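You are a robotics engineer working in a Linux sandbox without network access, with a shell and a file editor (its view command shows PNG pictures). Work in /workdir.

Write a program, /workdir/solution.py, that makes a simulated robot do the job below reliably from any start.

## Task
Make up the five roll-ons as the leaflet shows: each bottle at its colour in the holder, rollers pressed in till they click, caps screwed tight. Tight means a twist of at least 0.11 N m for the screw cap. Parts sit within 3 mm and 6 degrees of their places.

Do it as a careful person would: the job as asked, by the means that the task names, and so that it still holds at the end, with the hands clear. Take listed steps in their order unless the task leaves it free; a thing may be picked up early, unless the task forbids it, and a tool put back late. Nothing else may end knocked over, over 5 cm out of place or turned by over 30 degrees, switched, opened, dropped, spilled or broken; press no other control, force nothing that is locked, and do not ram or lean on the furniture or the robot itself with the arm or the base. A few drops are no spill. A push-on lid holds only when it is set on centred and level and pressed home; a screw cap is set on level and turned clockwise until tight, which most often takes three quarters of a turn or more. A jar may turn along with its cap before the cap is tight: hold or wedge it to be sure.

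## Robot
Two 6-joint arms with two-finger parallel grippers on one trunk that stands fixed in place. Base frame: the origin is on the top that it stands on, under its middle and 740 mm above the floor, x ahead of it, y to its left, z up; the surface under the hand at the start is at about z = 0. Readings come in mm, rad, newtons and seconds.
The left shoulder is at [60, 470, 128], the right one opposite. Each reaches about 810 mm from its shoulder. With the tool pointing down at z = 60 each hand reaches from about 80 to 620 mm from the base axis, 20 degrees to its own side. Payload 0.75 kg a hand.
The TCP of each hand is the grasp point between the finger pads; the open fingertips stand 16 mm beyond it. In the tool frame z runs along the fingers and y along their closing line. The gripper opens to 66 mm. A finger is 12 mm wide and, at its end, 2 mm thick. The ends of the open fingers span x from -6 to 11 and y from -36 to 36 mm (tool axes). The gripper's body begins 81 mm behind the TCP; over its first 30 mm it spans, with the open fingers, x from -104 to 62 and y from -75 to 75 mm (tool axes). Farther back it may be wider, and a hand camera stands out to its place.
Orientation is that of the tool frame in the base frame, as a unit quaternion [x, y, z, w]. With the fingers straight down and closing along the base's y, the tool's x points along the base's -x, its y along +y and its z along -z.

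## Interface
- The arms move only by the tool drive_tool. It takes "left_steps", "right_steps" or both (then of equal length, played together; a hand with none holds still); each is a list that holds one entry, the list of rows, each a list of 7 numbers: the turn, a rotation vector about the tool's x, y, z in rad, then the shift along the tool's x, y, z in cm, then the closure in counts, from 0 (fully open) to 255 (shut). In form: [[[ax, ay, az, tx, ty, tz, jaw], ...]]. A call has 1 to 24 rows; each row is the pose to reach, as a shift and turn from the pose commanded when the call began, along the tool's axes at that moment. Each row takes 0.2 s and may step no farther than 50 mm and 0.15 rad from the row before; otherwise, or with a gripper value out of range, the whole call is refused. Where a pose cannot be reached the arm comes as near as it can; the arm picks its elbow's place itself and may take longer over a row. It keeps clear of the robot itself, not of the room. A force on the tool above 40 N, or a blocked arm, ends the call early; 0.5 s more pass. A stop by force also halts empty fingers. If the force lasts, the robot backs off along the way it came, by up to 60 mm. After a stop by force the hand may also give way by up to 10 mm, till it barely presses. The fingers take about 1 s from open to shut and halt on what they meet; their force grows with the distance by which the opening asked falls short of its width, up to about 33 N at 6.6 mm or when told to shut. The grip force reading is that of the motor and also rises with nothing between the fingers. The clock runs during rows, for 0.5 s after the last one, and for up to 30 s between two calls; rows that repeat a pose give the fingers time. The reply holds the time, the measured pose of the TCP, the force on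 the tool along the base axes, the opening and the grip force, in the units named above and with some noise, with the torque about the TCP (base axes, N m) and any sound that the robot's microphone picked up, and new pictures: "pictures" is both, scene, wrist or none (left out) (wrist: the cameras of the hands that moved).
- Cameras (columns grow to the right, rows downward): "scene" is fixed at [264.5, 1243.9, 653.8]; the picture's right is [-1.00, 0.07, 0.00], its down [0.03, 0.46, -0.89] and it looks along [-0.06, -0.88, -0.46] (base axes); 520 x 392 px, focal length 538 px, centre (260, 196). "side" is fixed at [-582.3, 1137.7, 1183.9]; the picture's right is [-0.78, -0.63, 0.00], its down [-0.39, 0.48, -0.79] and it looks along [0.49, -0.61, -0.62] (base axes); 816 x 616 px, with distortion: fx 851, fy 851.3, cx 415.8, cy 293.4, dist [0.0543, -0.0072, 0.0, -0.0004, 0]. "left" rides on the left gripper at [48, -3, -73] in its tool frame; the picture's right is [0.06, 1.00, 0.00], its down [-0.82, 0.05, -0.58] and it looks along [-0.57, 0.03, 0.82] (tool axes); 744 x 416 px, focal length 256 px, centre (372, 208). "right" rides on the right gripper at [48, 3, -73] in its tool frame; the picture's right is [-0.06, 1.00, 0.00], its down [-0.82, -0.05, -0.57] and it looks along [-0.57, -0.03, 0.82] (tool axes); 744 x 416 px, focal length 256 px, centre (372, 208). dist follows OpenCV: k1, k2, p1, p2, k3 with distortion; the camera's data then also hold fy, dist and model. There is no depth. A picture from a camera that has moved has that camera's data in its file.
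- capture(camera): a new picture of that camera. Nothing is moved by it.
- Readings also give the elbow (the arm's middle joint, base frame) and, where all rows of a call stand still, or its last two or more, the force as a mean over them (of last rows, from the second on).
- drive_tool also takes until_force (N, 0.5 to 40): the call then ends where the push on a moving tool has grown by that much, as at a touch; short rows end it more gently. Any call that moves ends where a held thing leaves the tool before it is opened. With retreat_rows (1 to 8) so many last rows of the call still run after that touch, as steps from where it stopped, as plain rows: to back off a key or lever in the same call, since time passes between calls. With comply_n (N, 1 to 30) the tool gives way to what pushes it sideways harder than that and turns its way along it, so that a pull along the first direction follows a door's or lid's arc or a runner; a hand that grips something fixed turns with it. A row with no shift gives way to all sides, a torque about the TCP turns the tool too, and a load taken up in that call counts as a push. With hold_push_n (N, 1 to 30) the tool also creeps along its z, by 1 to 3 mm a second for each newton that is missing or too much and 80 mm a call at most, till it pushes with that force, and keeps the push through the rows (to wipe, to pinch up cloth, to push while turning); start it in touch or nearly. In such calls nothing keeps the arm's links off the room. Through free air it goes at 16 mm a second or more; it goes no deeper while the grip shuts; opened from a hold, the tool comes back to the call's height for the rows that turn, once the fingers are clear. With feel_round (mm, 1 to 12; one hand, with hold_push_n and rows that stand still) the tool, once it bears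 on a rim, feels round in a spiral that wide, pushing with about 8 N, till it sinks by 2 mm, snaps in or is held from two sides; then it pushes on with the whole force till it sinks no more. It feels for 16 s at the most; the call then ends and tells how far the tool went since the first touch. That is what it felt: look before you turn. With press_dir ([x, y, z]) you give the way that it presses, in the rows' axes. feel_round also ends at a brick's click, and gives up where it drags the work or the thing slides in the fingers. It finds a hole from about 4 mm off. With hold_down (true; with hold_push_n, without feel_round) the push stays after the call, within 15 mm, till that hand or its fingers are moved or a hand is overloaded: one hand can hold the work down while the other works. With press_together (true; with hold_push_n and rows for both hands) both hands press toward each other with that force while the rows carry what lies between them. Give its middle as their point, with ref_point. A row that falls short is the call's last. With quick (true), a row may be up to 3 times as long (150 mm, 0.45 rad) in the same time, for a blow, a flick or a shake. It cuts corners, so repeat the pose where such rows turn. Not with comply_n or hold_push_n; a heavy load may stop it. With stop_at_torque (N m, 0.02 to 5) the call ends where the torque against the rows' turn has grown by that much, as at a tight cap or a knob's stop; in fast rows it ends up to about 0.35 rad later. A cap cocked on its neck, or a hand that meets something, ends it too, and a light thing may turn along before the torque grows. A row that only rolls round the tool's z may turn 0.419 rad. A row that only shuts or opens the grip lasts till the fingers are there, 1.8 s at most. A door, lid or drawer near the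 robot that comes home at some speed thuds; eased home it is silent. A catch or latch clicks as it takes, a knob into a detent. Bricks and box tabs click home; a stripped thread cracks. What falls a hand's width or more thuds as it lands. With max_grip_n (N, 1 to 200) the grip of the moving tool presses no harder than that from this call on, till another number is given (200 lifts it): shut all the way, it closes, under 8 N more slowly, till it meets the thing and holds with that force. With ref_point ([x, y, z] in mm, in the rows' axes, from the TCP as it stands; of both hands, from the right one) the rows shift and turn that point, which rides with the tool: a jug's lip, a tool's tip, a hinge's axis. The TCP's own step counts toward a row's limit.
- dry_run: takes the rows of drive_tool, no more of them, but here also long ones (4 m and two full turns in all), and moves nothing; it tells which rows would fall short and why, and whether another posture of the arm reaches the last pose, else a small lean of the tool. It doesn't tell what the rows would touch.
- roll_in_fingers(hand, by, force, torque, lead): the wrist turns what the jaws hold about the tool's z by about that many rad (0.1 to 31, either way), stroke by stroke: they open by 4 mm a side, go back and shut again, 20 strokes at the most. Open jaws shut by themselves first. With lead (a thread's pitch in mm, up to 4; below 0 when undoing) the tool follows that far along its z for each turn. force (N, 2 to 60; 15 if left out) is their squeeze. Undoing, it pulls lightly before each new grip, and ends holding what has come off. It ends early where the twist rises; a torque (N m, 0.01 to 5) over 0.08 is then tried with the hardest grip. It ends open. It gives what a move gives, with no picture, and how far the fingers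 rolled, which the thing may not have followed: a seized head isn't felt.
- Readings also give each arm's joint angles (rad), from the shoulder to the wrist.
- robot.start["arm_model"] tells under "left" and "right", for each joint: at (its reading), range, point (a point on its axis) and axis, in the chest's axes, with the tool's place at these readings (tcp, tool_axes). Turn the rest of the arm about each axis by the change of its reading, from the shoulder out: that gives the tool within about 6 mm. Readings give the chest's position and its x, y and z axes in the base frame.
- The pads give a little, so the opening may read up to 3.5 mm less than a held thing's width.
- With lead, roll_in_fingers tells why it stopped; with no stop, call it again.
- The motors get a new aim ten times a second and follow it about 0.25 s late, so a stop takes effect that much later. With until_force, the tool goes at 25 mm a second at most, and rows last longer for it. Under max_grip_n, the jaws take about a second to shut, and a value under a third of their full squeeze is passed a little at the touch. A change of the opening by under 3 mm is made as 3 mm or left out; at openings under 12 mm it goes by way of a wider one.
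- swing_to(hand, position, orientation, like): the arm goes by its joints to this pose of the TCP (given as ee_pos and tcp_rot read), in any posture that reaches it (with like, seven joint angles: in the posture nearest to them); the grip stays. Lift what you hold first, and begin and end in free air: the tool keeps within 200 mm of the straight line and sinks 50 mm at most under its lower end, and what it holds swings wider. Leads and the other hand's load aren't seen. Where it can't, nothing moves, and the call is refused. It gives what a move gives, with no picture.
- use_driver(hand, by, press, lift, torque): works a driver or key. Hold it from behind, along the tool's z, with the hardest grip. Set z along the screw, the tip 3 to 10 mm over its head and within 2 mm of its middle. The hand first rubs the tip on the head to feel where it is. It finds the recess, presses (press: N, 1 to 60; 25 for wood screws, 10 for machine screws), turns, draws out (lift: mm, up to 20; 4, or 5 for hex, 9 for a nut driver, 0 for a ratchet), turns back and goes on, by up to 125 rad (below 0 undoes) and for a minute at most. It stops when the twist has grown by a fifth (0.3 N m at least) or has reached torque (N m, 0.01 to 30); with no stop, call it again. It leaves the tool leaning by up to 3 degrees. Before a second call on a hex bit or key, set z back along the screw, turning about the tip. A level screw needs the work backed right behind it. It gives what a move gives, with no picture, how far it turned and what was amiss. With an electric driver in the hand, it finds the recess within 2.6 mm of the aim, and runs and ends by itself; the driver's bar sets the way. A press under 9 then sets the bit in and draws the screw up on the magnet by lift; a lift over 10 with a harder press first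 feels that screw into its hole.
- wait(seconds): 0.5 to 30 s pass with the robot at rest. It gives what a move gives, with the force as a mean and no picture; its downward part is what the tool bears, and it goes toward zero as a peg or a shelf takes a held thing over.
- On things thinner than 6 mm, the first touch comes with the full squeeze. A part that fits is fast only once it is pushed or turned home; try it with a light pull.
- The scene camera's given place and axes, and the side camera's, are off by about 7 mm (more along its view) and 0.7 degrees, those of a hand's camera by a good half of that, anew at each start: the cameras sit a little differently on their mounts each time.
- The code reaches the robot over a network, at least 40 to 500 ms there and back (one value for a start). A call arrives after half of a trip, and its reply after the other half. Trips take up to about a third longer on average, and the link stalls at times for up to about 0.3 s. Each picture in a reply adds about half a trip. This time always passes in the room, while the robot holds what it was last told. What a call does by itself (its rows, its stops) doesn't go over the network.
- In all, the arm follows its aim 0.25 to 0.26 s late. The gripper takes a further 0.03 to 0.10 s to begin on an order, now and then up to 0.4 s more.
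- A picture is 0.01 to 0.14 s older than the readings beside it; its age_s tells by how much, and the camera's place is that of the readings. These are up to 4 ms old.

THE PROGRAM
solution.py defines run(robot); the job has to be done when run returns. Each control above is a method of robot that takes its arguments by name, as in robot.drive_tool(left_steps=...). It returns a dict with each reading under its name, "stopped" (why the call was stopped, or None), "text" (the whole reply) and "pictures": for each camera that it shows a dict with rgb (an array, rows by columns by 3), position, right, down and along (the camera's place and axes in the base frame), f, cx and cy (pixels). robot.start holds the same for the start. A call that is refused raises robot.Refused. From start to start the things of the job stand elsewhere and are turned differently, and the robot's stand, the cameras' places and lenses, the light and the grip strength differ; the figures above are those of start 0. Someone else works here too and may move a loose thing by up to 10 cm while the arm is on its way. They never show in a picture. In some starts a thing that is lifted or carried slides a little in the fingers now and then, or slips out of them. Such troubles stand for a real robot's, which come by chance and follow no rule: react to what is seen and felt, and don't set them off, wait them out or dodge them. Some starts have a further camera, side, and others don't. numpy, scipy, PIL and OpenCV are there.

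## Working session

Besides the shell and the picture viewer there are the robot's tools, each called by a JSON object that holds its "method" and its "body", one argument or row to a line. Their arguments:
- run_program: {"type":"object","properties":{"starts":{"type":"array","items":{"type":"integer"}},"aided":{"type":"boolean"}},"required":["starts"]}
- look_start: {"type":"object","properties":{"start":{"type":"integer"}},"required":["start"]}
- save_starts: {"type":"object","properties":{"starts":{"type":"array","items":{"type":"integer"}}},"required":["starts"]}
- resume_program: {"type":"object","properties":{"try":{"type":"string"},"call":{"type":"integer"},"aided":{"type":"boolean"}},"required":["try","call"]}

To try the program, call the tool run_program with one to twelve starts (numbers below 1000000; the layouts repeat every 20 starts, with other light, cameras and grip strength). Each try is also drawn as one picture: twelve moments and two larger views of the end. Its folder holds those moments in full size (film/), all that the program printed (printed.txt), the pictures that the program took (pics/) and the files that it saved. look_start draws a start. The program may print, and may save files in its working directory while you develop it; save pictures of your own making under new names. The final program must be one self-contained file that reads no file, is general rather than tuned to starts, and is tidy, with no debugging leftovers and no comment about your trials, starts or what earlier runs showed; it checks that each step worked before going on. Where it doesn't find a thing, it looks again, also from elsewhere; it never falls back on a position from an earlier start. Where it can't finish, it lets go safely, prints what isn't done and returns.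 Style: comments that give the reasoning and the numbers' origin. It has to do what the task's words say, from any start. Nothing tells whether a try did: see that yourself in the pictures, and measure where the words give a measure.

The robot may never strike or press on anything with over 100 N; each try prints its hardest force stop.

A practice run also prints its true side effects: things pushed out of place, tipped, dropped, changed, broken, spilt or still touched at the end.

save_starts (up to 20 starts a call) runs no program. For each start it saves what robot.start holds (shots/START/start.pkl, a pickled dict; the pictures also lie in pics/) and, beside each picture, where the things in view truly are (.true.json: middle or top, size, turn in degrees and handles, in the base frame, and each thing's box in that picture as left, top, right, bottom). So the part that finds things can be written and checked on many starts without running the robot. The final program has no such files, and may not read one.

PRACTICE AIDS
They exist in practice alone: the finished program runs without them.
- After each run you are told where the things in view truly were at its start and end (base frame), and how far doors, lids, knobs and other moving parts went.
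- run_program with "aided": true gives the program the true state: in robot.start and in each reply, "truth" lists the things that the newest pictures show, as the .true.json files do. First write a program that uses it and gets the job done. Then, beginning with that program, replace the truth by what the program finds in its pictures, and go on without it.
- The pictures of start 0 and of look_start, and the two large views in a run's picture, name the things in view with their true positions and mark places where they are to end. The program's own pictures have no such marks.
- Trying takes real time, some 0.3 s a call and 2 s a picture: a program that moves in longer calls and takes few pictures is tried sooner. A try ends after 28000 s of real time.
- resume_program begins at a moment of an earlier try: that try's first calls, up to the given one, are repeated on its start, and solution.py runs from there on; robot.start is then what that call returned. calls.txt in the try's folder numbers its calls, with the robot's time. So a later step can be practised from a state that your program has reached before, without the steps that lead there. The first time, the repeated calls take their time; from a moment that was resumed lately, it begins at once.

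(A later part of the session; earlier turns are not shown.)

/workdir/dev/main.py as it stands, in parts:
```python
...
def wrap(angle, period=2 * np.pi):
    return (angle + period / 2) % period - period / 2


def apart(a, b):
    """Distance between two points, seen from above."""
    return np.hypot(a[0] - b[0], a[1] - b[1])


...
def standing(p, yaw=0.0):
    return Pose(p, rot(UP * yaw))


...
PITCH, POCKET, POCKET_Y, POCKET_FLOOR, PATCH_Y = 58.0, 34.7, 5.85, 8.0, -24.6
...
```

{"method": "run_program", "body": {
  "starts": [215,208,201,202,204,205,210,211,216,218,235,209]
}}

```text
start 215: the program ran to its end; ended at 1774 s after 1060 calls; force stops 0; side effects: none; picture: runs/037_start215/film.png
truly, at the start (base frame, mm): capping holder middle [206.0, 90.0, 16.0], turned 140.0 degrees; red scent bottle middle [314.0, 402.0, 40.0], turned -91.0 degrees; yellow scent bottle middle [315.0, 466.0, 40.0], turned -91.0 degrees; green scent bottle middle [250.0, 371.0, 40.0], turned -91.0 degrees; blue scent bottle middle [313.0, 338.0, 40.0], turned -91.0 degrees; purple scent bottle middle [251.0, 435.0, 40.0], turned -91.0 degrees; ball roller middle [236.0, -107.0, 24.0], turned -90.0 degrees; screw cap middle [298.0, -107.0, 21.0], turned -90.0 degrees; ball roller middle [236.0, -155.0, 24.0], turned -90.0 degrees; screw cap middle [298.0, -155.0, 21.0], turned -90.0 degrees; ball roller middle [236.0, -203.0, 24.0], turned -90.0 degrees; screw cap middle [298.0, -203.0, 21.0], turned -90.0 degrees; ball roller middle [235.0, -251.0, 24.0], turned -90.0 degrees; screw cap middle [297.0, -251.0, 21.0], turned -90.0 degrees; ball roller middle [235.0, -299.0, 24.0], turned -90.0 degrees; screw cap middle [297.0, -299.0, 21.0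], turned -90.0 degrees
truly, at the end (base frame, mm): capping holder middle [206.0, 90.0, 16.0], turned 140.0 degrees; red scent bottle middle [290.0, 11.0, 44.0], turned 52.0 degrees; yellow scent bottle middle [247.0, 48.0, 44.0], turned 47.0 degrees; green scent bottle middle [202.0, 86.0, 44.0], turned 51.0 degrees; blue scent bottle middle [156.0, 123.0, 44.0], turned 49.0 degrees; purple scent bottle middle [113.0, 160.0, 44.0], turned 51.0 degrees; ball roller middle [290.0, 11.0, 84.0], turned -128.0 degrees; screw cap middle [113.0, 160.0, 85.0], turned -128.0 degrees; ball roller middle [156.0, 123.0, 84.0], turned -146.0 degrees; screw cap middle [202.0, 86.0, 85.0], turned 52.0 degrees; ball roller middle [247.0, 48.0, 84.0], turned 50.0 degrees; screw cap middle [156.0, 123.0, 85.0], turned -102.0 degrees; ball roller middle [202.0, 86.0, 84.0], turned -128.0 degrees; screw cap middle [290.0, 11.0, 85.0], turned -127.0 degrees; ball roller middle [113.0, 160.0, 84.0], turned -143.0 degrees; screw cap middle [247.0, 48.0, 85.0], turned 49.0 degrees
All five roll-ons are made up.

start 208: the program ran to its end; ended at 2092 s after 1122 calls; force stops 0; side effects: none; picture: runs/037_start208/film.png
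truly, at the start (base frame, mm): capping holder middle [202.0, 67.0, 16.0], turned 48.0 degrees; red scent bottle middle [305.0, 347.0, 40.0], turned -96.0 degrees; yellow scent bottle middle [311.0, 410.0, 40.0], turned -96.0 degrees; green scent bottle middle [238.0, 321.0, 40.0], turned -96.0 degrees; blue scent bottle middle [299.0, 283.0, 40.0], turned -96.0 degrees; purple scent bottle middle [244.0, 385.0, 40.0], turned -96.0 degrees; ball roller middle [219.0, -137.0, 24.0], turned -93.0 degrees; screw cap middle [281.0, -140.0, 21.0], turned -93.0 degrees; ball roller middle [217.0, -185.0, 24.0], turned -93.0 degrees; screw cap middle [279.0, -188.0, 21.0], turned -93.0 degrees; ball roller middle [214.0, -233.0, 24.0], turned -93.0 degrees; screw cap middle [276.0, -236.0, 21.0], turned -93.0 degrees; ball roller middle [212.0, -280.0, 24.0], turned -93.0 degrees; screw cap middle [274.0, -284.0, 21.0], turned -93.0 degrees; ball roller middle [209.0, -328.0, 24.0], turned -93.0 degrees; screw cap middle [271.0, -332.0, 21.0], turned -93.0 degrees
truly, at the end (base frame, mm): capping holder middle [202.0, 66.0, 16.0], turned 48.0 degrees; red scent bottle middle [120.0, -17.0, 44.0], turned -42.0 degrees; yellow scent bottle middle [158.0, 28.0, 44.0], turned 50.0 degrees; green scent bottle middle [197.0, 71.0, 44.0], turned -42.0 degrees; blue scent bottle middle [236.0, 114.0, 44.0], turned -38.0 degrees; purple scent bottle middle [275.0, 157.0, 44.0], turned 142.0 degrees; ball roller middle [275.0, 157.0, 84.0], turned 134.0 degrees; screw cap middle [120.0, -17.0, 85.0], turned 21.0 degrees; ball roller middle [158.0, 28.0, 84.0], turned -19.0 degrees; screw cap middle [236.0, 114.0, 85.0], turned 152.0 degrees; ball roller middle [197.0, 71.0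, 84.0], turned -61.0 degrees; screw cap middle [158.0, 28.0, 85.0], turned 46.0 degrees; ball roller middle [120.0, -17.0, 84.0], turned -29.0 degrees; screw cap middle [197.0, 71.0, 85.0], turned -45.0 degrees; ball roller middle [236.0, 114.0, 84.0], turned -52.0 degrees; screw cap middle [275.0, 157.0, 85.0], turned 169.0 degrees
All five roll-ons are made up.

start 201: the program ran to its end; ended at 1841 s after 1074 calls; force stops 0; side effects: none; picture: runs/037_start201/film.png
truly, at the start (base frame, mm): capping holder middle [246.0, 142.0, 16.0], turned -166.0 degrees; red scent bottle middle [333.0, 411.0, 40.0], turned -76.0 degrees; yellow scent bottle middle [317.0, 473.0, 40.0], turned -76.0 degrees; green scent bottle middle [278.0, 365.0, 40.0], turned -76.0 degrees; blue scent bottle middle [348.0, 349.0, 40.0], turned -76.0 degrees; purple scent bottle middle [263.0, 427.0, 40.0], turned -76.0 degrees; ball roller middle [250.0, -119.0, 24.0], turned -79.0 degrees; screw cap middle [311.0, -107.0, 21.0], turned -79.0 degrees; ball roller middle [259.0, -166.0, 24.0], turned -79.0 degrees; screw cap middle [320.0, -154.0, 21.0], turned -79.0 degrees; ball roller middle [268.0, -213.0, 24.0], turned -79.0 degrees; screw cap middle [329.0, -201.0, 21.0], turned -79.0 degrees; ball roller middle [277.0, -260.0, 24.0], turned -79.0 degrees; screw cap middle [338.0, -248.0, 21.0], turned -79.0 degrees; ball roller middle [286.0, -307.0, 24.0], turned -79.0 degrees; screw cap middle [347.0, -295.0, 21.0], turned -79.0 degrees
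truly, at the end (base frame, mm): capping holder middle [245.0, 143.0, 16.0], turned -166.0 degrees; red scent bottle middle [359.0, 166.0, 44.0], turned 102.0 degrees; yellow scent bottle middle [303.0, 152.0, 44.0], turned 104.0 degrees; green scent bottle middle [246.0, 138.0, 44.0], turned 105.0 degrees; blue scent bottle middle [191.0, 123.0, 44.0], turned 105.0 degrees; purple scent bottle middle [134.0, 109.0, 44.0], turned 13.0 degrees; ball roller middle [359.0, 166.0, 84.0], turned 113.0 degrees; screw cap middle [303.0, 152.0, 85.0], turned 115.0 degrees; ball roller middle [303.0, 152.0, 84.0], turned 115.0 degrees; screw cap middle [191.0, 123.0, 85.0], turned 117.0 degrees; ball roller middle [246.0, 138.0, 84.0], turned 116.0 degrees; screw cap middle [359.0, 166.0, 85.0], turned 115.0 degrees; ball roller middle [191.0, 123.0, 84.0], turned 116.0 degrees; screw cap middle [134.0, 109.0, 85.0], turned 81.0 degrees; ball roller middle [134.0, 109.0, 84.0], turned 52.0 degrees; screw cap middle [246.0, 138.0, 85.0], turned 117.0 degrees
All five roll-ons are made up.

start 202: the program ran to its end; ended at 1705 s after 999 calls; force stops 0; side effects: none; picture: runs/037_start202/film.png
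truly, at the start (base frame, mm): capping holder middle [286.0, 110.0, 16.0], turned 94.0 degrees; red scent bottle middle [402.0, 409.0, 40.0], turned -102.0 degrees; yellow scent bottle middle [415.0, 471.0, 40.0], turned -102.0 degrees; green scent bottle middle [332.0, 391.0, 40.0], turned -102.0 degrees; blue scent bottle middle [388.0, 346.0, 40.0], turned -102.0 degrees; purple scent bottle middle [346.0, 454.0, 40.0], turned -102.0 degrees; ball roller middle [293.0, -112.0, 24.0], turned -97.0 degrees; screw cap middle [354.0, -119.0, 21.0], turned -97.0 degrees; ball roller middle [287.0, -160.0, 24.0], turned -97.0 degrees; screw cap middle [349.0, -167.0, 21.0], turned -97.0 degrees; ball roller middle [282.0, -207.0, 24.0], turned -97.0 degrees; screw cap middle [343.0, -214.0, 21.0], turned -97.0 degrees; ball roller middle [276.0, -255.0, 24.0], turned -97.0 degrees; screw cap middle [338.0, -262.0, 21.0], turned -97.0 degrees; ball roller middle [271.0, -303.0, 24.0], turned -97.0 degrees; screw cap middle [332.0, -310.0, 21.0], turned -97.0 degrees
truly, at the end (base frame, mm): capping holder middle [215.0, 133.0, 16.0], turned 98.0 degrees; red scent bottle middle [225.0, 16.0, 44.0], turned 11.0 degrees; yellow scent bottle middle [217.0, 74.0, 44.0], turned 10.0 degrees; green scent bottle middle [208.0, 132.0, 44.0], turned 10.0 degrees; blue scent bottle middle [201.0, 190.0, 44.0], turned 11.0 degrees; purple scent bottle middle [192.0, 247.0, 44.0], turned 9.0 degrees; ball roller middle [225.0, 16.0, 84.0], turned 2.0 degrees; screw cap middle [217.0, 74.0, 85.0], turned -145.0 degrees; ball roller middle [208.0, 132.0, 84.0], turned 0.0 degrees; screw cap middle [201.0, 190.0, 85.0], turned -145.0 degrees; ball roller middle [217.0, 74.0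, 84.0], turned 3.0 degrees; screw cap middle [225.0, 16.0, 85.0], turned 3.0 degrees; ball roller middle [201.0, 190.0, 84.0], turned -1.0 degrees; screw cap middle [208.0, 132.0, 85.0], turned -130.0 degrees; ball roller middle [192.0, 247.0, 84.0], turned 0.0 degrees; screw cap middle [192.0, 247.0, 85.0], turned -176.0 degrees
survey: the holder was moved while it was measured
All five roll-ons are made up.

start 204: the program ran to its end; ended at 1432 s after 944 calls; force stops 0; side effects: none; picture: runs/037_start204/film.png
truly, at the start (base frame, mm): capping holder middle [296.0, 77.0, 16.0], turned -165.0 degrees; red scent bottle middle [342.0, 328.0, 40.0], turned -124.0 degrees; yellow scent bottle middle [378.0, 381.0, 40.0], turned -124.0 degrees; green scent bottle middle [271.0, 337.0, 40.0], turned -124.0 degrees; blue scent bottle middle [307.0, 274.0, 40.0], turned -124.0 degrees; purple scent bottle middle [307.0, 390.0, 40.0], turned -124.0 degrees; ball roller middle [328.0, -210.0, 24.0], turned -102.0 degrees; screw cap middle [389.0, -223.0, 21.0], turned -102.0 degrees; ball roller middle [318.0, -257.0, 24.0], turned -102.0 degrees; screw cap middle [379.0, -270.0, 21.0], turned -102.0 degrees; ball roller middle [308.0, -304.0, 24.0], turned -102.0 degrees; screw cap middle [369.0, -317.0, 21.0], turned -102.0 degrees; ball roller middle [298.0, -351.0, 24.0], turned -102.0 degrees; screw cap middle [359.0, -364.0, 21.0], turned -102.0 degrees; ball roller middle [288.0, -398.0, 24.0], turned -102.0 degrees; screw cap middle [349.0, -411.0, 21.0], turned -102.0 degrees
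truly, at the end (base frame, mm): capping holder middle [296.0, 77.0, 16.0], turned -165.0 degrees; red scent bottle middle [409.0, 101.0, 44.0], turned 104.0 degrees; yellow scent bottle middle [353.0, 86.0, 44.0], turned 107.0 degrees; green scent bottle middle [298.0, 72.0, 44.0], turned 104.0 degrees; blue scent bottle middle [241.0, 57.0, 44.0], turned 105.0 degrees; purple scent bottle middle [185.0, 41.0, 44.0], turned 108.0 degrees; ball roller middle [409.0, 101.0, 84.0], turned -88.0 degrees; screw cap middle [298.0, 72.0, 85.0], turned 108.0 degrees; ball roller middle [185.0, 41.0, 84.0], turned 96.0 degrees; screw cap middle [241.0, 57.0, 85.0], turned -87.0 degrees; ball roller middle [298.0, 72.0, 84.0], turned -87.0 degrees; screw cap middle [409.0, 101.0, 85.0], turned 108.0 degrees; ball roller middle [353.0, 86.0, 84.0], turned -83.0 degrees; screw cap middle [353.0, 86.0, 85.0], turned 111.0 degrees; ball roller middle [241.0, 57.0, 84.0], turned 93.0 degrees; screw cap middle [185.0, 41.0, 85.0], turned -85.0 degrees
All five roll-ons are made up.

start 205: the program ran to its end; ended at 1962 s after 1057 calls; force stops 0; side effects: none; picture: runs/037_start205/film.png
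truly, at the start (base frame, mm): capping holder middle [230.0, 105.0, 16.0], turned -130.0 degrees; red scent bottle middle [303.0, 392.0, 40.0], turned -99.0 degrees; yellow scent bottle middle [313.0, 455.0, 40.0], turned -99.0 degrees; green scent bottle middle [234.0, 371.0, 40.0], turned -99.0 degrees; blue scent bottle middle [292.0, 329.0, 40.0], turned -99.0 degrees; purple scent bottle middle [245.0, 434.0, 40.0], turned -99.0 degrees; ball roller middle [234.0, -96.0, 24.0], turned -88.0 degrees; screw cap middle [296.0, -94.0, 21.0], turned -88.0 degrees; ball roller middle [236.0, -144.0, 24.0], turned -88.0 degrees; screw cap middle [298.0, -142.0, 21.0], turned -88.0 degrees; ball roller middle [237.0, -192.0, 24.0], turned -88.0 degrees; screw cap middle [299.0, -190.0, 21.0], turned -88.0 degrees; ball roller middle [239.0, -240.0, 24.0], turned -88.0 degrees; screw cap middle [301.0, -238.0, 21.0], turned -88.0 degrees; ball roller middle [240.0, -288.0, 24.0], turned -88.0 degrees; screw cap middle [302.0, -286.0, 21.0], turned -88.0 degrees
truly, at the end (base frame, mm): capping holder middle [230.0, 105.0, 16.0], turned -130.0 degrees; red scent bottle middle [309.0, 190.0, 44.0], turned 141.0 degrees; yellow scent bottle middle [272.0, 146.0, 44.0], turned 141.0 degrees; green scent bottle middle [234.0, 102.0, 44.0], turned 138.0 degrees; blue scent bottle middle [197.0, 57.0, 44.0], turned 143.0 degrees; purple scent bottle middle [159.0, 12.0, 44.0], turned -42.0 degrees; ball roller middle [309.0, 190.0, 84.0], turned 174.0 degrees; screw cap middle [159.0, 12.0, 85.0], turned 23.0 degrees; ball roller middle [272.0, 146.0, 84.0], turned 173.0 degrees; screw cap middle [234.0, 102.0, 85.0], turned 127.0 degrees; ball roller middle [197.0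, 57.0, 84.0], turned 175.0 degrees; screw cap middle [272.0, 146.0, 85.0], turned 129.0 degrees; ball roller middle [234.0, 102.0, 84.0], turned 172.0 degrees; screw cap middle [309.0, 190.0, 85.0], turned 127.0 degrees; ball roller middle [159.0, 12.0, 84.0], turned -23.0 degrees; screw cap middle [197.0, 57.0, 85.0], turned 130.0 degrees
All five roll-ons are made up.

start 210: the program ran to its end; ended at 1652 s after 1012 calls; force stops 0; side effects: none; picture: runs/037_start210/film.png
truly, at the start (base frame, mm): capping holder middle [268.0, 121.0, 16.0], turned -124.0 degrees; red scent bottle middle [317.0, 436.0, 40.0], turned -88.0 degrees; yellow scent bottle middle [316.0, 500.0, 40.0], turned -88.0 degrees; green scent bottle middle [254.0, 402.0, 40.0], turned -88.0 degrees; blue scent bottle middle [319.0, 372.0, 40.0], turned -88.0 degrees; purple scent bottle middle [253.0, 466.0, 40.0], turned -88.0 degrees; ball roller middle [291.0, -122.0, 24.0], turned -90.0 degrees; screw cap middle [353.0, -122.0, 21.0], turned -90.0 degrees; ball roller middle [291.0, -170.0, 24.0], turned -90.0 degrees; screw cap middle [353.0, -170.0, 21.0], turned -90.0 degrees; ball roller middle [291.0, -218.0, 24.0], turned -90.0 degrees; screw cap middle [353.0, -218.0, 21.0], turned -90.0 degrees; ball roller middle [290.0, -266.0, 24.0], turned -90.0 degrees; screw cap middle [352.0, -266.0, 21.0], turned -90.0 degrees; ball roller middle [290.0, -314.0, 24.0], turned -90.0 degrees; screw cap middle [352.0, -314.0, 21.0], turned -90.0 degrees
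truly, at the end (base frame, mm): capping holder middle [269.0, 121.0, 16.0], turned -124.0 degrees; red scent bottle middle [339.0, 214.0, 44.0], turned 146.0 degrees; yellow scent bottle middle [306.0, 166.0, 44.0], turned 148.0 degrees; green scent bottle middle [273.0, 118.0, 44.0], turned 147.0 degrees; blue scent bottle middle [241.0, 70.0, 44.0], turned 147.0 degrees; purple scent bottle middle [208.0, 22.0, 44.0], turned 150.0 degrees; ball roller middle [339.0, 214.0, 84.0], turned 123.0 degrees; screw cap middle [339.0, 214.0, 85.0], turned 160.0 degrees; ball roller middle [273.0, 118.0, 84.0], turned 147.0 degrees; screw cap middle [306.0, 166.0, 85.0], turned 165.0 degrees; ball roller middle [306.0, 166.0, 84.0], turned 164.0 degrees; screw cap middle [208.0, 22.0, 85.0], turned -30.0 degrees; ball roller middle [241.0, 70.0, 84.0], turned 146.0 degrees; screw cap middle [241.0, 70.0, 85.0], turned 163.0 degrees; ball roller middle [208.0, 22.0, 84.0], turned 146.0 degrees; screw cap middle [273.0, 118.0, 85.0], turned -30.0 degrees
All five roll-ons are made up.

start 211: the program ran to its end; ended at 1527 s after 974 calls; force stops 0; side effects: none; picture: runs/037_start211/film.png
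truly, at the start (base frame, mm): capping holder middle [255.0, 68.0, 16.0], turned 142.0 degrees; red scent bottle middle [345.0, 389.0, 40.0], turned -77.0 degrees; yellow scent bottle middle [330.0, 451.0, 40.0], turned -77.0 degrees; green scent bottle middle [290.0, 343.0, 40.0], turned -77.0 degrees; blue scent bottle middle [360.0, 326.0, 40.0], turned -77.0 degrees; purple scent bottle middle [275.0, 405.0, 40.0], turned -77.0 degrees; ball roller middle [330.0, -174.0, 24.0], turned -85.0 degrees; screw cap middle [392.0, -168.0, 21.0], turned -85.0 degrees; ball roller middle [335.0, -221.0, 24.0], turned -85.0 degrees; screw cap middle [396.0, -216.0, 21.0], turned -85.0 degrees; ball roller middle [339.0, -269.0, 24.0], turned -85.0 degrees; screw cap middle [401.0, -263.0, 21.0], turned -85.0 degrees; ball roller middle [344.0, -317.0, 24.0], turned -85.0 degrees; screw cap middle [405.0, -311.0, 21.0], turned -85.0 degrees; ball roller middle [348.0, -365.0, 24.0], turned -85.0 degrees; screw cap middle [410.0, -359.0, 21.0], turned -85.0 degrees
truly, at the end (base frame, mm): capping holder middle [255.0, 68.0, 16.0], turned 142.0 degrees; red scent bottle middle [343.0, -8.0, 44.0], turned 54.0 degrees; yellow scent bottle middle [297.0, 27.0, 44.0], turned 51.0 degrees; green scent bottle middle [251.0, 63.0, 44.0], turned 56.0 degrees; blue scent bottle middle [205.0, 99.0, 44.0], turned 51.0 degrees; purple scent bottle middle [159.0, 133.0, 44.0], turned 51.0 degrees; ball roller middle [251.0, 63.0, 84.0], turned 63.0 degrees; screw cap middle [343.0, -8.0, 85.0], turned -120.0 degrees; ball roller middle [343.0, -8.0, 84.0], turned -121.0 degrees; screw cap middle [251.0, 63.0, 85.0], turned 47.0 degrees; ball roller middle [159.0, 133.0, 84.0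], turned 56.0 degrees; screw cap middle [205.0, 99.0, 85.0], turned 43.0 degrees; ball roller middle [297.0, 27.0, 84.0], turned -122.0 degrees; screw cap middle [297.0, 27.0, 85.0], turned -124.0 degrees; ball roller middle [205.0, 99.0, 84.0], turned 56.0 degrees; screw cap middle [159.0, 133.0, 85.0], turned 57.0 degrees
All five roll-ons are made up.

start 216: the program ran to its end; ended at 1927 s after 1146 calls; force stops 0; side effects: none; picture: runs/037_start216/film.png
truly, at the start (base frame, mm): capping holder middle [266.0, 107.0, 16.0], turned 166.0 degrees; red scent bottle middle [345.0, 441.0, 40.0], turned -58.0 degrees; yellow scent bottle middle [311.0, 495.0, 40.0], turned -58.0 degrees; green scent bottle middle [308.0, 380.0, 40.0], turned -58.0 degrees; blue scent bottle middle [379.0, 387.0, 40.0], turned -58.0 degrees; purple scent bottle middle [274.0, 434.0, 40.0], turned -58.0 degrees; ball roller middle [316.0, -96.0, 24.0], turned -98.0 degrees; screw cap middle [377.0, -104.0, 21.0], turned -98.0 degrees; ball roller middle [310.0, -144.0, 24.0], turned -98.0 degrees; screw cap middle [371.0, -152.0, 21.0], turned -98.0 degrees; ball roller middle [303.0, -191.0, 24.0], turned -98.0 degrees; screw cap middle [365.0, -199.0, 21.0], turned -98.0 degrees; ball roller middle [297.0, -239.0, 24.0], turned -98.0 degrees; screw cap middle [359.0, -247.0, 21.0], turned -98.0 degrees; ball roller middle [291.0, -286.0, 24.0], turned -98.0 degrees; screw cap middle [352.0, -295.0, 21.0], turned -98.0 degrees
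truly, at the end (base frame, mm): capping holder middle [266.0, 106.0, 16.0], turned 166.0 degrees; red scent bottle middle [377.0, 73.0, 44.0], turned 76.0 degrees; yellow scent bottle middle [321.0, 86.0, 44.0], turned 74.0 degrees; green scent bottle middle [265.0, 101.0, 44.0], turned 75.0 degrees; blue scent bottle middle [208.0, 115.0, 44.0], turned 74.0 degrees; purple scent bottle middle [151.0, 129.0, 44.0], turned -13.0 degrees; ball roller middle [377.0, 73.0, 84.0], turned 67.0 degrees; screw cap middle [321.0, 86.0, 85.0], turned 56.0 degrees; ball roller middle [321.0, 86.0, 84.0], turned 65.0 degrees; screw cap middle [208.0, 115.0, 85.0], turned 67.0 degrees; ball roller middle [265.0, 101.0, 84.0], turned 64.0 degrees; screw cap middle [265.0, 101.0, 85.0], turned 66.0 degrees; ball roller middle [208.0, 115.0, 84.0], turned 67.0 degrees; screw cap middle [377.0, 73.0, 85.0], turned 68.0 degrees; ball roller middle [152.0, 129.0, 84.0], turned 38.0 degrees; screw cap middle [152.0, 129.0, 85.0], turned 44.0 degrees
green roller: the roller did not go in
All five roll-ons are made up.

start 218: the program ran to its end; ended at 1872 s after 1036 calls; force stops 0; side effects: none; picture: runs/037_start218/film.png
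truly, at the start (base frame, mm): capping holder middle [226.0, 118.0, 16.0], turned 121.0 degrees; red scent bottle middle [343.0, 404.0, 40.0], turned -94.0 degrees; yellow scent bottle middle [347.0, 468.0, 40.0], turned -94.0 degrees; green scent bottle middle [277.0, 376.0, 40.0], turned -94.0 degrees; blue scent bottle middle [338.0, 340.0, 40.0], turned -94.0 degrees; purple scent bottle middle [281.0, 440.0, 40.0], turned -94.0 degrees; ball roller middle [291.0, -104.0, 24.0], turned -103.0 degrees; screw cap middle [352.0, -117.0, 21.0], turned -103.0 degrees; ball roller middle [281.0, -150.0, 24.0], turned -103.0 degrees; screw cap middle [341.0, -164.0, 21.0], turned -103.0 degrees; ball roller middle [270.0, -197.0, 24.0], turned -103.0 degrees; screw cap middle [331.0, -211.0, 21.0], turned -103.0 degrees; ball roller middle [260.0, -244.0, 24.0], turned -103.0 degrees; screw cap middle [320.0, -258.0, 21.0], turned -103.0 degrees; ball roller middle [249.0, -291.0, 24.0], turned -103.0 degrees; screw cap middle [310.0, -304.0, 21.0], turned -103.0 degrees
truly, at the end (base frame, mm): capping holder middle [226.0, 118.0, 16.0], turned 121.0 degrees; red scent bottle middle [281.0, 16.0, 44.0], turned 33.0 degrees; yellow scent bottle middle [251.0, 66.0, 44.0], turned 30.0 degrees; green scent bottle middle [220.0, 116.0, 44.0], turned 30.0 degrees; blue scent bottle middle [191.0, 165.0, 44.0], turned 31.0 degrees; purple scent bottle middle [161.0, 215.0, 44.0], turned 33.0 degrees; ball roller middle [281.0, 16.0, 84.0], turned 21.0 degrees; screw cap middle [251.0, 66.0, 85.0], turned 17.0 degrees; ball roller middle [251.0, 66.0, 84.0], turned 19.0 degrees; screw cap middle [191.0, 165.0, 85.0], turned 17.0 degrees; ball roller middle [191.0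, 165.0, 84.0], turned 18.0 degrees; screw cap middle [220.0, 115.0, 85.0], turned 16.0 degrees; ball roller middle [220.0, 115.0, 84.0], turned 19.0 degrees; screw cap middle [281.0, 16.0, 85.0], turned 20.0 degrees; ball roller middle [161.0, 215.0, 84.0], turned -41.0 degrees; screw cap middle [161.0, 215.0, 85.0], turned 2.0 degrees
purple roller: the roller can not be gripped where it stands
All five roll-ons are made up.

start 235: the program ran to its end; ended at 1727 s after 1084 calls; force stops 0; side effects: none; picture: runs/037_start235/film.png
truly, at the start (base frame, mm): capping holder middle [206.0, 90.0, 16.0], turned 140.0 degrees; red scent bottle middle [314.0, 402.0, 40.0], turned -91.0 degrees; yellow scent bottle middle [315.0, 466.0, 40.0], turned -91.0 degrees; green scent bottle middle [250.0, 371.0, 40.0], turned -91.0 degrees; blue scent bottle middle [313.0, 338.0, 40.0], turned -91.0 degrees; purple scent bottle middle [251.0, 435.0, 40.0], turned -91.0 degrees; ball roller middle [236.0, -107.0, 24.0], turned -90.0 degrees; screw cap middle [298.0, -107.0, 21.0], turned -90.0 degrees; ball roller middle [236.0, -155.0, 24.0], turned -90.0 degrees; screw cap middle [298.0, -155.0, 21.0], turned -90.0 degrees; ball roller middle [236.0, -203.0, 24.0], turned -90.0 degrees; screw cap middle [298.0, -203.0, 21.0], turned -90.0 degrees; ball roller middle [235.0, -251.0, 24.0], turned -90.0 degrees; screw cap middle [297.0, -251.0, 21.0], turned -90.0 degrees; ball roller middle [235.0, -299.0, 24.0], turned -90.0 degrees; screw cap middle [297.0, -299.0, 21.0], turned -90.0 degrees
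truly, at the end (base frame, mm): capping holder middle [206.0, 90.0, 16.0], turned 140.0 degrees; red scent bottle middle [291.0, 10.0, 44.0], turned 50.0 degrees; yellow scent bottle middle [246.0, 48.0, 44.0], turned 49.0 degrees; green scent bottle middle [202.0, 86.0, 44.0], turned 52.0 degrees; blue scent bottle middle [157.0, 123.0, 44.0], turned 49.0 degrees; purple scent bottle middle [112.0, 160.0, 44.0], turned 49.0 degrees; ball roller middle [291.0, 10.0, 84.0], turned -130.0 degrees; screw cap middle [112.0, 160.0, 85.0], turned -132.0 degrees; ball roller middle [157.0, 123.0, 84.0], turned 3.0 degrees; screw cap middle [157.0, 123.0, 85.0], turned -131.0 degrees; ball roller middle [202.0, 86.0, 84.0], turned -127.0 degrees; screw cap middle [246.0, 48.0, 85.0], turned 51.0 degrees; ball roller middle [246.0, 48.0, 84.0], turned 52.0 degrees; screw cap middle [291.0, 10.0, 85.0], turned -127.0 degrees; ball roller middle [112.0, 160.0, 84.0], turned -12.0 degrees; screw cap middle [202.0, 86.0, 85.0], turned -126.0 degrees
blue cap: there is no room to turn the cap
All five roll-ons are made up.

start 209: the program ran to its end; ended at 1770 s after 1041 calls; force stops 0; side effects: none; picture: runs/037_start209/film.png
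truly, at the start (base frame, mm): capping holder middle [296.0, 54.0, 16.0], turned -5.0 degrees; red scent bottle middle [344.0, 275.0, 40.0], turned -80.0 degrees; yellow scent bottle middle [333.0, 338.0, 40.0], turned -80.0 degrees; green scent bottle middle [286.0, 233.0, 40.0], turned -80.0 degrees; blue scent bottle middle [355.0, 212.0, 40.0], turned -80.0 degrees; purple scent bottle middle [276.0, 296.0, 40.0], turned -80.0 degrees; ball roller middle [335.0, -206.0, 24.0], turned -104.0 degrees; screw cap middle [395.0, -221.0, 21.0], turned -104.0 degrees; ball roller middle [323.0, -252.0, 24.0], turned -104.0 degrees; screw cap middle [383.0, -268.0, 21.0], turned -104.0 degrees; ball roller middle [311.0, -299.0, 24.0], turned -104.0 degrees; screw cap middle [372.0, -314.0, 21.0], turned -104.0 degrees; ball roller middle [300.0, -346.0, 24.0], turned -104.0 degrees; screw cap middle [360.0, -361.0, 21.0], turned -104.0 degrees; ball roller middle [288.0, -392.0, 24.0], turned -104.0 degrees; screw cap middle [348.0, -407.0, 21.0], turned -104.0 degrees
truly, at the end (base frame, mm): capping holder middle [296.0, 54.0, 16.0], turned -5.0 degrees; red scent bottle middle [181.0, 71.0, 44.0], turned -95.0 degrees; yellow scent bottle middle [238.0, 66.0, 44.0], turned -93.0 degrees; green scent bottle middle [297.0, 60.0, 44.0], turned -92.0 degrees; blue scent bottle middle [355.0, 56.0, 44.0], turned -94.0 degrees; purple scent bottle middle [412.0, 51.0, 44.0], turned -94.0 degrees; ball roller middle [412.0, 51.0, 84.0], turned -110.0 degrees; screw cap middle [412.0, 51.0, 85.0], turned -110.0 degrees; ball roller middle [355.0, 56.0, 84.0], turned -108.0 degrees; screw cap middle [297.0, 60.0, 85.0], turned -108.0 degrees; ball roller middle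 [297.0, 60.0, 84.0], turned -106.0 degrees; screw cap middle [238.0, 66.0, 85.0], turned -110.0 degrees; ball roller middle [181.0, 71.0, 84.0], turned -109.0 degrees; screw cap middle [355.0, 56.0, 85.0], turned -109.0 degrees; ball roller middle [238.0, 66.0, 84.0], turned -107.0 degrees; screw cap middle [181.0, 71.0, 85.0], turned -112.0 degrees
red roller: the roller can not be gripped where it stands
All five roll-ons are made up.
```

```bash
cd /workdir; cmp solution.py dev/main_037.py && echo "solution = main_037"; ls runs/037_start235; for d in runs/037_*; do echo "$d: $(tr '\n' '|' < $d/printed.txt)"; done; tail -5 runs/037_start235/calls.txt | cut -c1-300
```

```text
solution = main_037
calls.txt
film
film.png
pics
printed.txt
solution.py
runs/037_start201: All five roll-ons are made up.|
runs/037_start202: survey: the holder was moved while it was measured|All five roll-ons are made up.|
runs/037_start204: All five roll-ons are made up.|
runs/037_start205: All five roll-ons are made up.|
runs/037_start208: All five roll-ons are made up.|
runs/037_start209: red roller: the roller can not be gripped where it stands|All five roll-ons are made up.|
runs/037_start210: All five roll-ons are made up.|
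runs/037_start211: All five roll-ons are made up.|
runs/037_start215: All five roll-ons are made up.|
runs/037_start216: green roller: the roller did not go in|All five roll-ons are made up.|
runs/037_start218: purple roller: the roller can not be gripped where it stands|All five roll-ons are made up.|
runs/037_start235: blue cap: there is no room to turn the cap|All five roll-ons are made up.|
1080 1719.6 s drive_tool
1081 1722.8 s drive_tool
1082 1723.0 s capture
1083 1724.0 s drive_tool
1084 1727.0 s drive_tool
```

View /workdir/runs/037_start235/film.png

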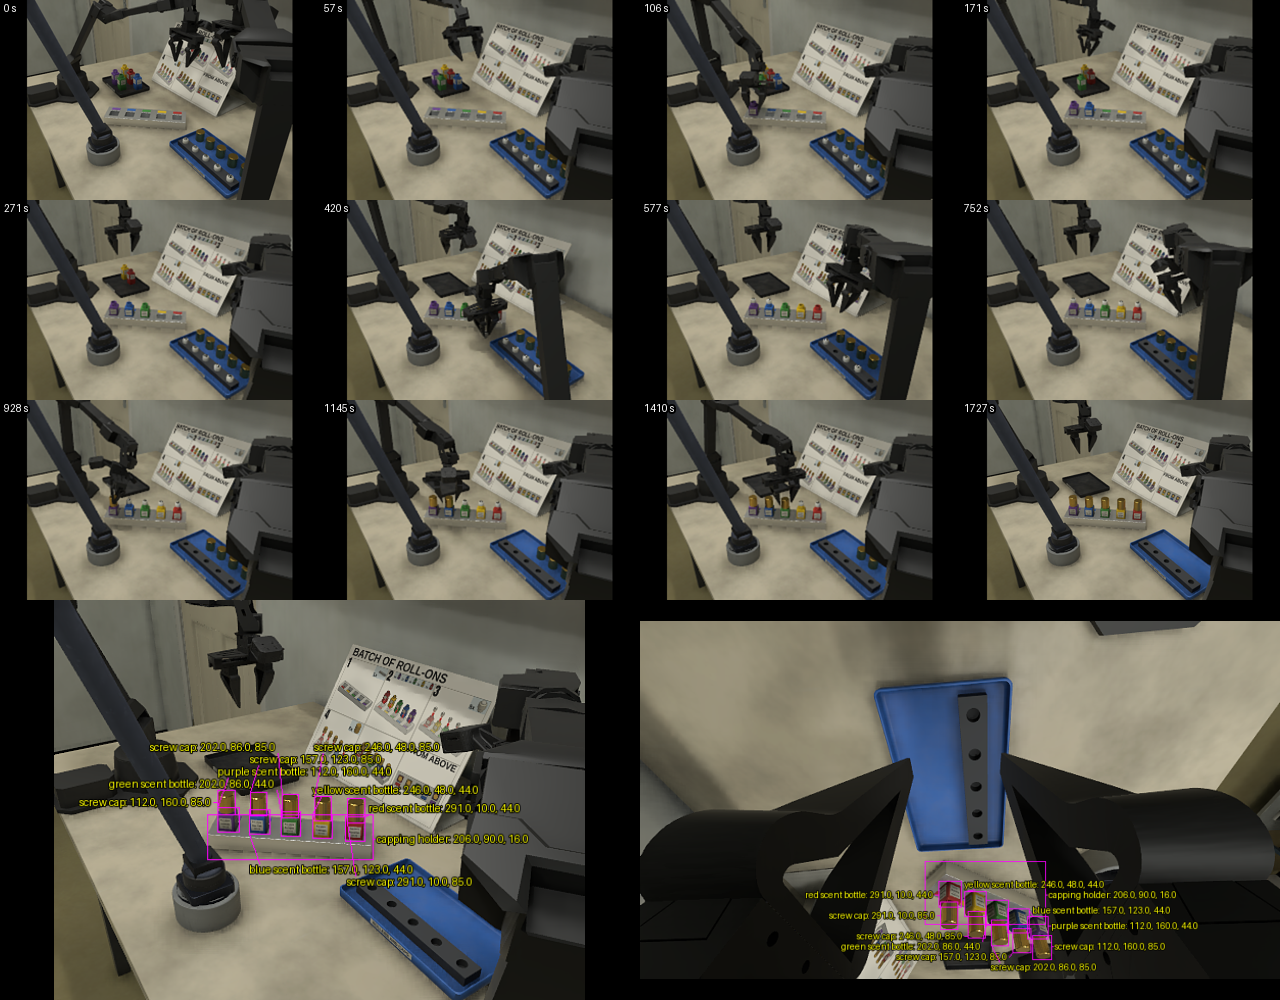

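```bash
cd /workdir/dev; cat > n6.py <<'E'
from main import *
END={215:((206,90,140),(290,11,52),(247,48,47),(202,86,51),(156,123,49),(113,160,51)),
208:((202,66,48),(120,-17,-42),(158,28,50),(197,71,-42),(236,114,-38),(275,157,142)),
201:((245,143,-166),(359,166,102),(303,152,104),(246,138,105),(191,123,105),(134,109,13)),
202:((215,133,98),(225,16,11),(217,74,10),(208,132,10),(201,190,11),(192,247,9)),
204:((296,77,-165),(409,101,104),(353,86,107),(298,72,104),(241,57,105),(185,41,108)),
205:((230,105,-130),(309,190,141),(272,146,141),(234,102,138),(197,57,143),(159,12,-42)),
210:((269,121,-124),(339,214,146),(306,166,148),(273,118,147),(241,70,147),(208,22,150)),
211:((255,68,142),(343,-8,54),(297,27,51),(251,63,56),(205,99,51),(159,133,51)),
216:((266,106,166),(377,73,76),(321,86,74),(265,101,75),(208,115,74),(151,129,-13)),
218:((226,118,121),(281,16,33),(251,66,30),(220,116,30),(191,165,31),(161,215,33)),
235:((206,90,140),(291,10,50),(246,48,49),(202,86,52),(157,123,49),(112,160,49)),
209:((296,54,-5),(181,71,-95),(238,66,-93),(297,60,-92),(355,56,-94),(412,51,-94))}
for s,(h,*b) in END.items():
    H=standing([*h[:2],0],np.radians(h[2]))
    print(s,'off mm',[round(float(apart(H([(k-2)*PITCH,POCKET_Y,0]),p)),1) for k,p in enumerate(b)],'skew',[int(wrap(p[2]-h[2],90)) for p in b])
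E
python n6.py; cat wrapper.py; sed -n 1,200p tracer.py | head -90
```

```text
215 off mm [1.1, 0.4, 0.5, 1.8, 0.4] skew [2, -3, 1, -1, 1]
208 off mm [0.7, 1.5, 1.3, 1.1, 0.9] skew [0, 2, 0, 4, 4]
201 off mm [0.6, 0.7, 0.8, 0.9, 0.3] skew [-2, 0, 1, 1, -1]
202 off mm [1.4, 0.8, 1.2, 0.4, 1.1] skew [3, 2, 2, 3, 1]
204 off mm [0.7, 0.6, 0.8, 0.8, 0.6] skew [-1, 2, -1, 0, 3]
205 off mm [0.1, 0.4, 0.9, 0.3, 1.0] skew [1, 1, -2, 3, -2]
210 off mm [0.3, 0.3, 0.9, 0.5, 1.1] skew [0, 2, 1, 1, 4]
211 off mm [0.2, 0.7, 0.6, 0.7, 2.1] skew [2, -1, 4, -1, -1]
216 off mm [0.8, 0.3, 0.8, 0.7, 1.2] skew [0, -2, -1, -2, 1]
218 off mm [0.5, 0.7, 1.4, 0.3, 0.6] skew [2, -1, -1, 0, 2]
235 off mm [1.0, 0.7, 0.5, 0.8, 1.4] skew [0, -1, 2, -1, -1]
209 off mm [1.1, 1.3, 0.5, 1.4, 1.3] skew [0, 2, 3, 1, 1]
import sys
sys.path.insert(0,'/workdir/dev')
import main, tracer
def run(robot):
    tracer.go(main,robot)
"""dev: runs main with a log of calls (log.pkl) and of method results (trace.txt)"""
import time,pickle,numpy as np,traceback,copy
from rec import Rec
np.set_printoptions(precision=1,suppress=True,linewidth=250)
def show(M,x):
    if isinstance(x,M.Pose):
        s='<%.1f %.1f %.1f y%.0f'%(*x.p,np.degrees(x.yaw))
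        if 0.02<x.tilt<2: s+=' t%.0f'%np.degrees(x.tilt)
        if hasattr(x,'support'): s+=' s%.2f n%d'%(x.support,x.count)
        if getattr(x,'colour',None) is not None: s+=' c%d'%x.colour
        return s+'>'
    if isinstance(x,M.Kind): return x.name
    if isinstance(x,M.Arm): return x.side[0].upper()
    if isinstance(x,(M.View,M.Job)) or callable(x): return ''
    if isinstance(x,(list,tuple)): return '['+' '.join(show(M,y) for y in x[:7])+']'
    if isinstance(x,(float,np.floating)): return '%.2f'%x
    return str(x)
def true_bottle(M,robot,k):
    T=robot.truth or []; h=[t for t in T if 'holder' in t['name']]; b=[t for t in T if t['name'].startswith(M.COLOURS[k])]
    return 'true yaw %.0f tilt %s'%((b[0]['yaw']-h[0]['yaw']+45)%90-45,b[0]['tilt']) if h and b else ''
def install(M,robot,out):
    depth=[0]
    def wrapf(owner,name,enter=False,extra=None):
        fn=getattr(owner,name); static=isinstance(owner,type) and isinstance(owner.__dict__.get(name),staticmethod)
        def w(*a,**k):
            head=name+'('+','.join(s for s in (show(M,x) for x in a if not(isinstance(x,list) and name!='x')) if s)+')'
            if enter: out.write('%4d '%robot.n+' '*depth[0]+head+'\n')
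            depth[0]+=1
            try: r=fn(*a,**k)
            except Exception as e:
                out.write('%4d '%robot.n+' '*depth[0]+'!! %s %r\n'%(name,e)); raise
            finally: depth[0]-=1; out.flush()
            out.write('%4d '%robot.n+' '*depth[0]+(name if enter else head)+' -> '+(extra(a,r) if extra else show(M,r))+'\n'); out.flush()
            return r
        setattr(owner,name,staticmethod(w) if static else w)
    st=lambda h:'%s F%s gap%.1f %s %s'%(show(M,h.tool),h.force,h.gap,(h.stopped or '')[:95],[s for s in h.sounds if s][-2:] or '')
    for n in('add','search','take','grab','set_down','offer','clear_hands'): wrapf(M.Job,n,True)
    wrapf(M.Job,'screw',True,lambda a,r:'turned %.1f'%a[0].turned); wrapf(M.Job,'find_holder_again',extra=lambda a,r:show(M,a[0].holder))
    for n in('see_base','grip_for'): wrapf(M.Job,n)
    wrapf(M.Job,'inspect',extra=lambda a,r:'%s %s'%(show(M,r),'yaw %.1f '%np.degrees(M.wrap(r.yaw-a[0].holder.yaw,np.pi/2))+true_bottle(M,robot,a[3])))
    for n in getattr(M,'TRACED',()): wrapf(M.Job,n,True)
    wrapf(M.Job,'calibrate',extra=lambda a,r:'%s L%s R%s %s'%(len(a[1]),(a[0].left.error*1e3).round(),(a[0].right.error*1e3).round(),show(M,a[0].holder)))
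    wrapf(M.Job,'lower',extra=lambda a,r:'%s foot %s '%(a[1].height_over(a[2])<a[0].rest(a[1].kind)+4.5,(a[2].inverse()*a[1].tool*a[1].held).p)+st(a[1]))
    wrapf(M.Job,'press',extra=lambda a,r:st(a[0]))
    wrapf(M.Hand,'find_mount'); wrapf(M,'spot')
    wrapf(M.Hand,'see_held',extra=lambda a,r:show(M,a[0].tool*a[0].held)+' held'+show(M,a[0].held))
    wrapf(M.Hand,'close_on',extra=lambda a,r:'gap %.1f held %s'%(a[0].gap,show(M,a[0].held)))
    wrapf(M.Hand,'let_go',extra=lambda a,r:st(a[0]))
    wrapf(M.Job,'bare_place')
    look=M.Hand.look
    def lk(h):
        v=look(h); v.n=robot.n; robot.note('view',robot.n,h.side,h.gap,(h.tool.p,h.tool.R),(h.mount.p,h.mount.R),h.kind and h.kind.name,h.held and (h.held.p,h.held.R)); return v
    M.Hand.look=lk
    add=M.Job.add
    def ad(j,*a,**k):
        robot.note('state',robot.n,dict(done=list(j.done),holder=(j.holder.p,j.holder.R),hands=[(h.error,h.mount.p,h.mount.R,h.jaw) for h in j.hands])); return add(j,*a,**k)
    M.Job.add=ad
    play=M.Arm.play
    def pl(h,aims,**o):
        try: play(h,aims,**o)
        finally:
            if h.stopped or h.sounds[-1:] not in([''],[]) or 'stop_at_torque' in o: out.write('%4d      ~ %s %s q5 %.2f\n'%(robot.n,list(o),st(h),h.q[5]))
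    M.Arm.play=pl
def go(M,robot,fn=None):
    robot=Rec(robot); out=open('trace.txt','w'); install(M,robot,out); t=time.time(); c=time.process_time()
    try: (fn or M.run)(robot)
    except Exception: out.write(traceback.format_exc()); raise
    finally: out.write('real %.0f cpu %.0f\n'%(time.time()-t,time.process_time()-c)); out.flush()

def restore(M,robot,run,call):
    """the Job as it stood at the last add() begun up to this call of a run"""
    from rec import load
    L=load(run); st=[k[2] for n,k,r in L if n=='note' and k[0]=='state' and k[1]<=call][-1]
    for key in('arm_model','chest position'): robot.start.setdefault(key,L[0][2][key])
    j=M.Job(robot); j.done=st['done']; j.holder=M.Pose(*st['holder'])
    for h,(e,p,R,jaw) in zip(j.hands,st['hands']): h.error,h.mount,h.jaw=e,M.Pose(p,R),jaw
    return j
```

```bash
cd /workdir/dev; cp wrapper.py ../solution.py
```

```text
(no output)
```

{"method": "run_program", "body": {
  "starts": [235]
}}

```text
start 235: the program ran to its end; ended at 1711 s after 1052 calls; force stops 0; side effects: none; picture: runs/038_start235/film.png
truly, at the start (base frame, mm): capping holder middle [206.0, 90.0, 16.0], turned 140.0 degrees; red scent bottle middle [314.0, 402.0, 40.0], turned -91.0 degrees; yellow scent bottle middle [315.0, 466.0, 40.0], turned -91.0 degrees; green scent bottle middle [250.0, 371.0, 40.0], turned -91.0 degrees; blue scent bottle middle [313.0, 338.0, 40.0], turned -91.0 degrees; purple scent bottle middle [251.0, 435.0, 40.0], turned -91.0 degrees; ball roller middle [236.0, -107.0, 24.0], turned -90.0 degrees; screw cap middle [298.0, -107.0, 21.0], turned -90.0 degrees; ball roller middle [236.0, -155.0, 24.0], turned -90.0 degrees; screw cap middle [298.0, -155.0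, 21.0], turned -90.0 degrees; ball roller middle [236.0, -203.0, 24.0], turned -90.0 degrees; screw cap middle [298.0, -203.0, 21.0], turned -90.0 degrees; ball roller middle [235.0, -251.0, 24.0], turned -90.0 degrees; screw cap middle [297.0, -251.0, 21.0], turned -90.0 degrees; ball roller middle [235.0, -299.0, 24.0], turned -90.0 degrees; screw cap middle [297.0, -299.0, 21.0], turned -90.0 degrees
truly, at the end (base frame, mm): capping holder middle [206.0, 90.0, 16.0], turned 140.0 degrees; red scent bottle middle [291.0, 10.0, 44.0], turned 48.0 degrees; yellow scent bottle middle [246.0, 48.0, 44.0], turned 48.0 degrees; green scent bottle middle [202.0, 85.0, 44.0], turned 49.0 degrees; blue scent bottle middle [156.0, 123.0, 44.0], turned 51.0 degrees; purple scent bottle middle [112.0, 160.0, 44.0], turned 51.0 degrees; ball roller middle [291.0, 10.0, 84.0], turned -130.0 degrees; screw cap middle [112.0, 160.0, 85.0], turned -130.0 degrees; ball roller middle [202.0, 85.0, 84.0], turned 49.0 degrees; screw cap middle [202.0, 85.0, 85.0], turned -129.0 degrees; ball roller middle [156.0, 123.0, 84.0], turned -71.0 degrees; screw cap middle [156.0, 123.0, 85.0], turned -128.0 degrees; ball roller middle [246.0, 48.0, 84.0], turned 51.0 degrees; screw cap middle [291.0, 10.0, 85.0], turned -129.0 degrees; ball roller middle [112.0, 160.0, 84.0], turned -158.0 degrees; screw cap middle [246.0, 48.0, 85.0], turned 51.0 degrees
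blue roller: the roller did not click
All five roll-ons are made up.
```

```bash
cd /workdir; cp dev/main_037.py solution.py; T=runs/038_start235/trace.txt; grep -n "grip_for\|^ *[0-9]* add(" $T | cut -c1-140 | grep -v "(R" | head -60; echo; grep -n "calibrate" $T | tail -1
```

```text
14:  29 add(bottle,4)
15:  29  grip_for(L,bottle,4) -> [-0.30 4.03]
38:  63 add(bottle,3)
39:  63  grip_for(L,bottle,3) -> [-0.12 4.03]
62:  99 add(bottle,2)
63:  99  grip_for(L,bottle,2) -> [-0.00 4.03]
86: 131 add(bottle,1)
87: 131  grip_for(L,bottle,1) -> [-0.00 4.03]
118: 188 add(bottle,0)
119: 188  grip_for(L,bottle,0) -> [-0.00 4.03]
142: 223 add(roller,4)
143: 223  grip_for(L,roller,4) -> [-0.27 3.77]
182: 283 add(roller,3)
183: 283  grip_for(L,roller,3) -> [-0.12 4.03]
223: 350 add(roller,3)
232: 364 add(roller,2)
233: 364  grip_for(L,roller,2) -> [-0.00 4.03]
270: 427 add(roller,1)
271: 427  grip_for(L,roller,1) -> [-0.00 4.03]
297: 466 add(roller,0)
298: 466  grip_for(L,roller,0) -> [-0.00 4.03]
328: 515 add(cap,4)
329: 515  grip_for(L,cap,4) -> [-0.33 4.03]
395: 636 add(cap,3)
396: 636  grip_for(L,cap,3) -> [-0.12 4.03]
469: 769 add(cap,2)
470: 769  grip_for(L,cap,2) -> [-0.00 4.03]
526: 873 add(cap,1)
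527: 873  grip_for(L,cap,1) -> [-0.00 4.03]
572: 958 add(cap,0)
573: 958  grip_for(L,cap,0) -> [-0.00 4.03]

13:  29 calibrate() -> 10 L[-45. -11.   7.  96.  23. -48.] R[ 12.   5.  -1. -43.  15.   9.] <203.9 87.9 0.0 y141>
```

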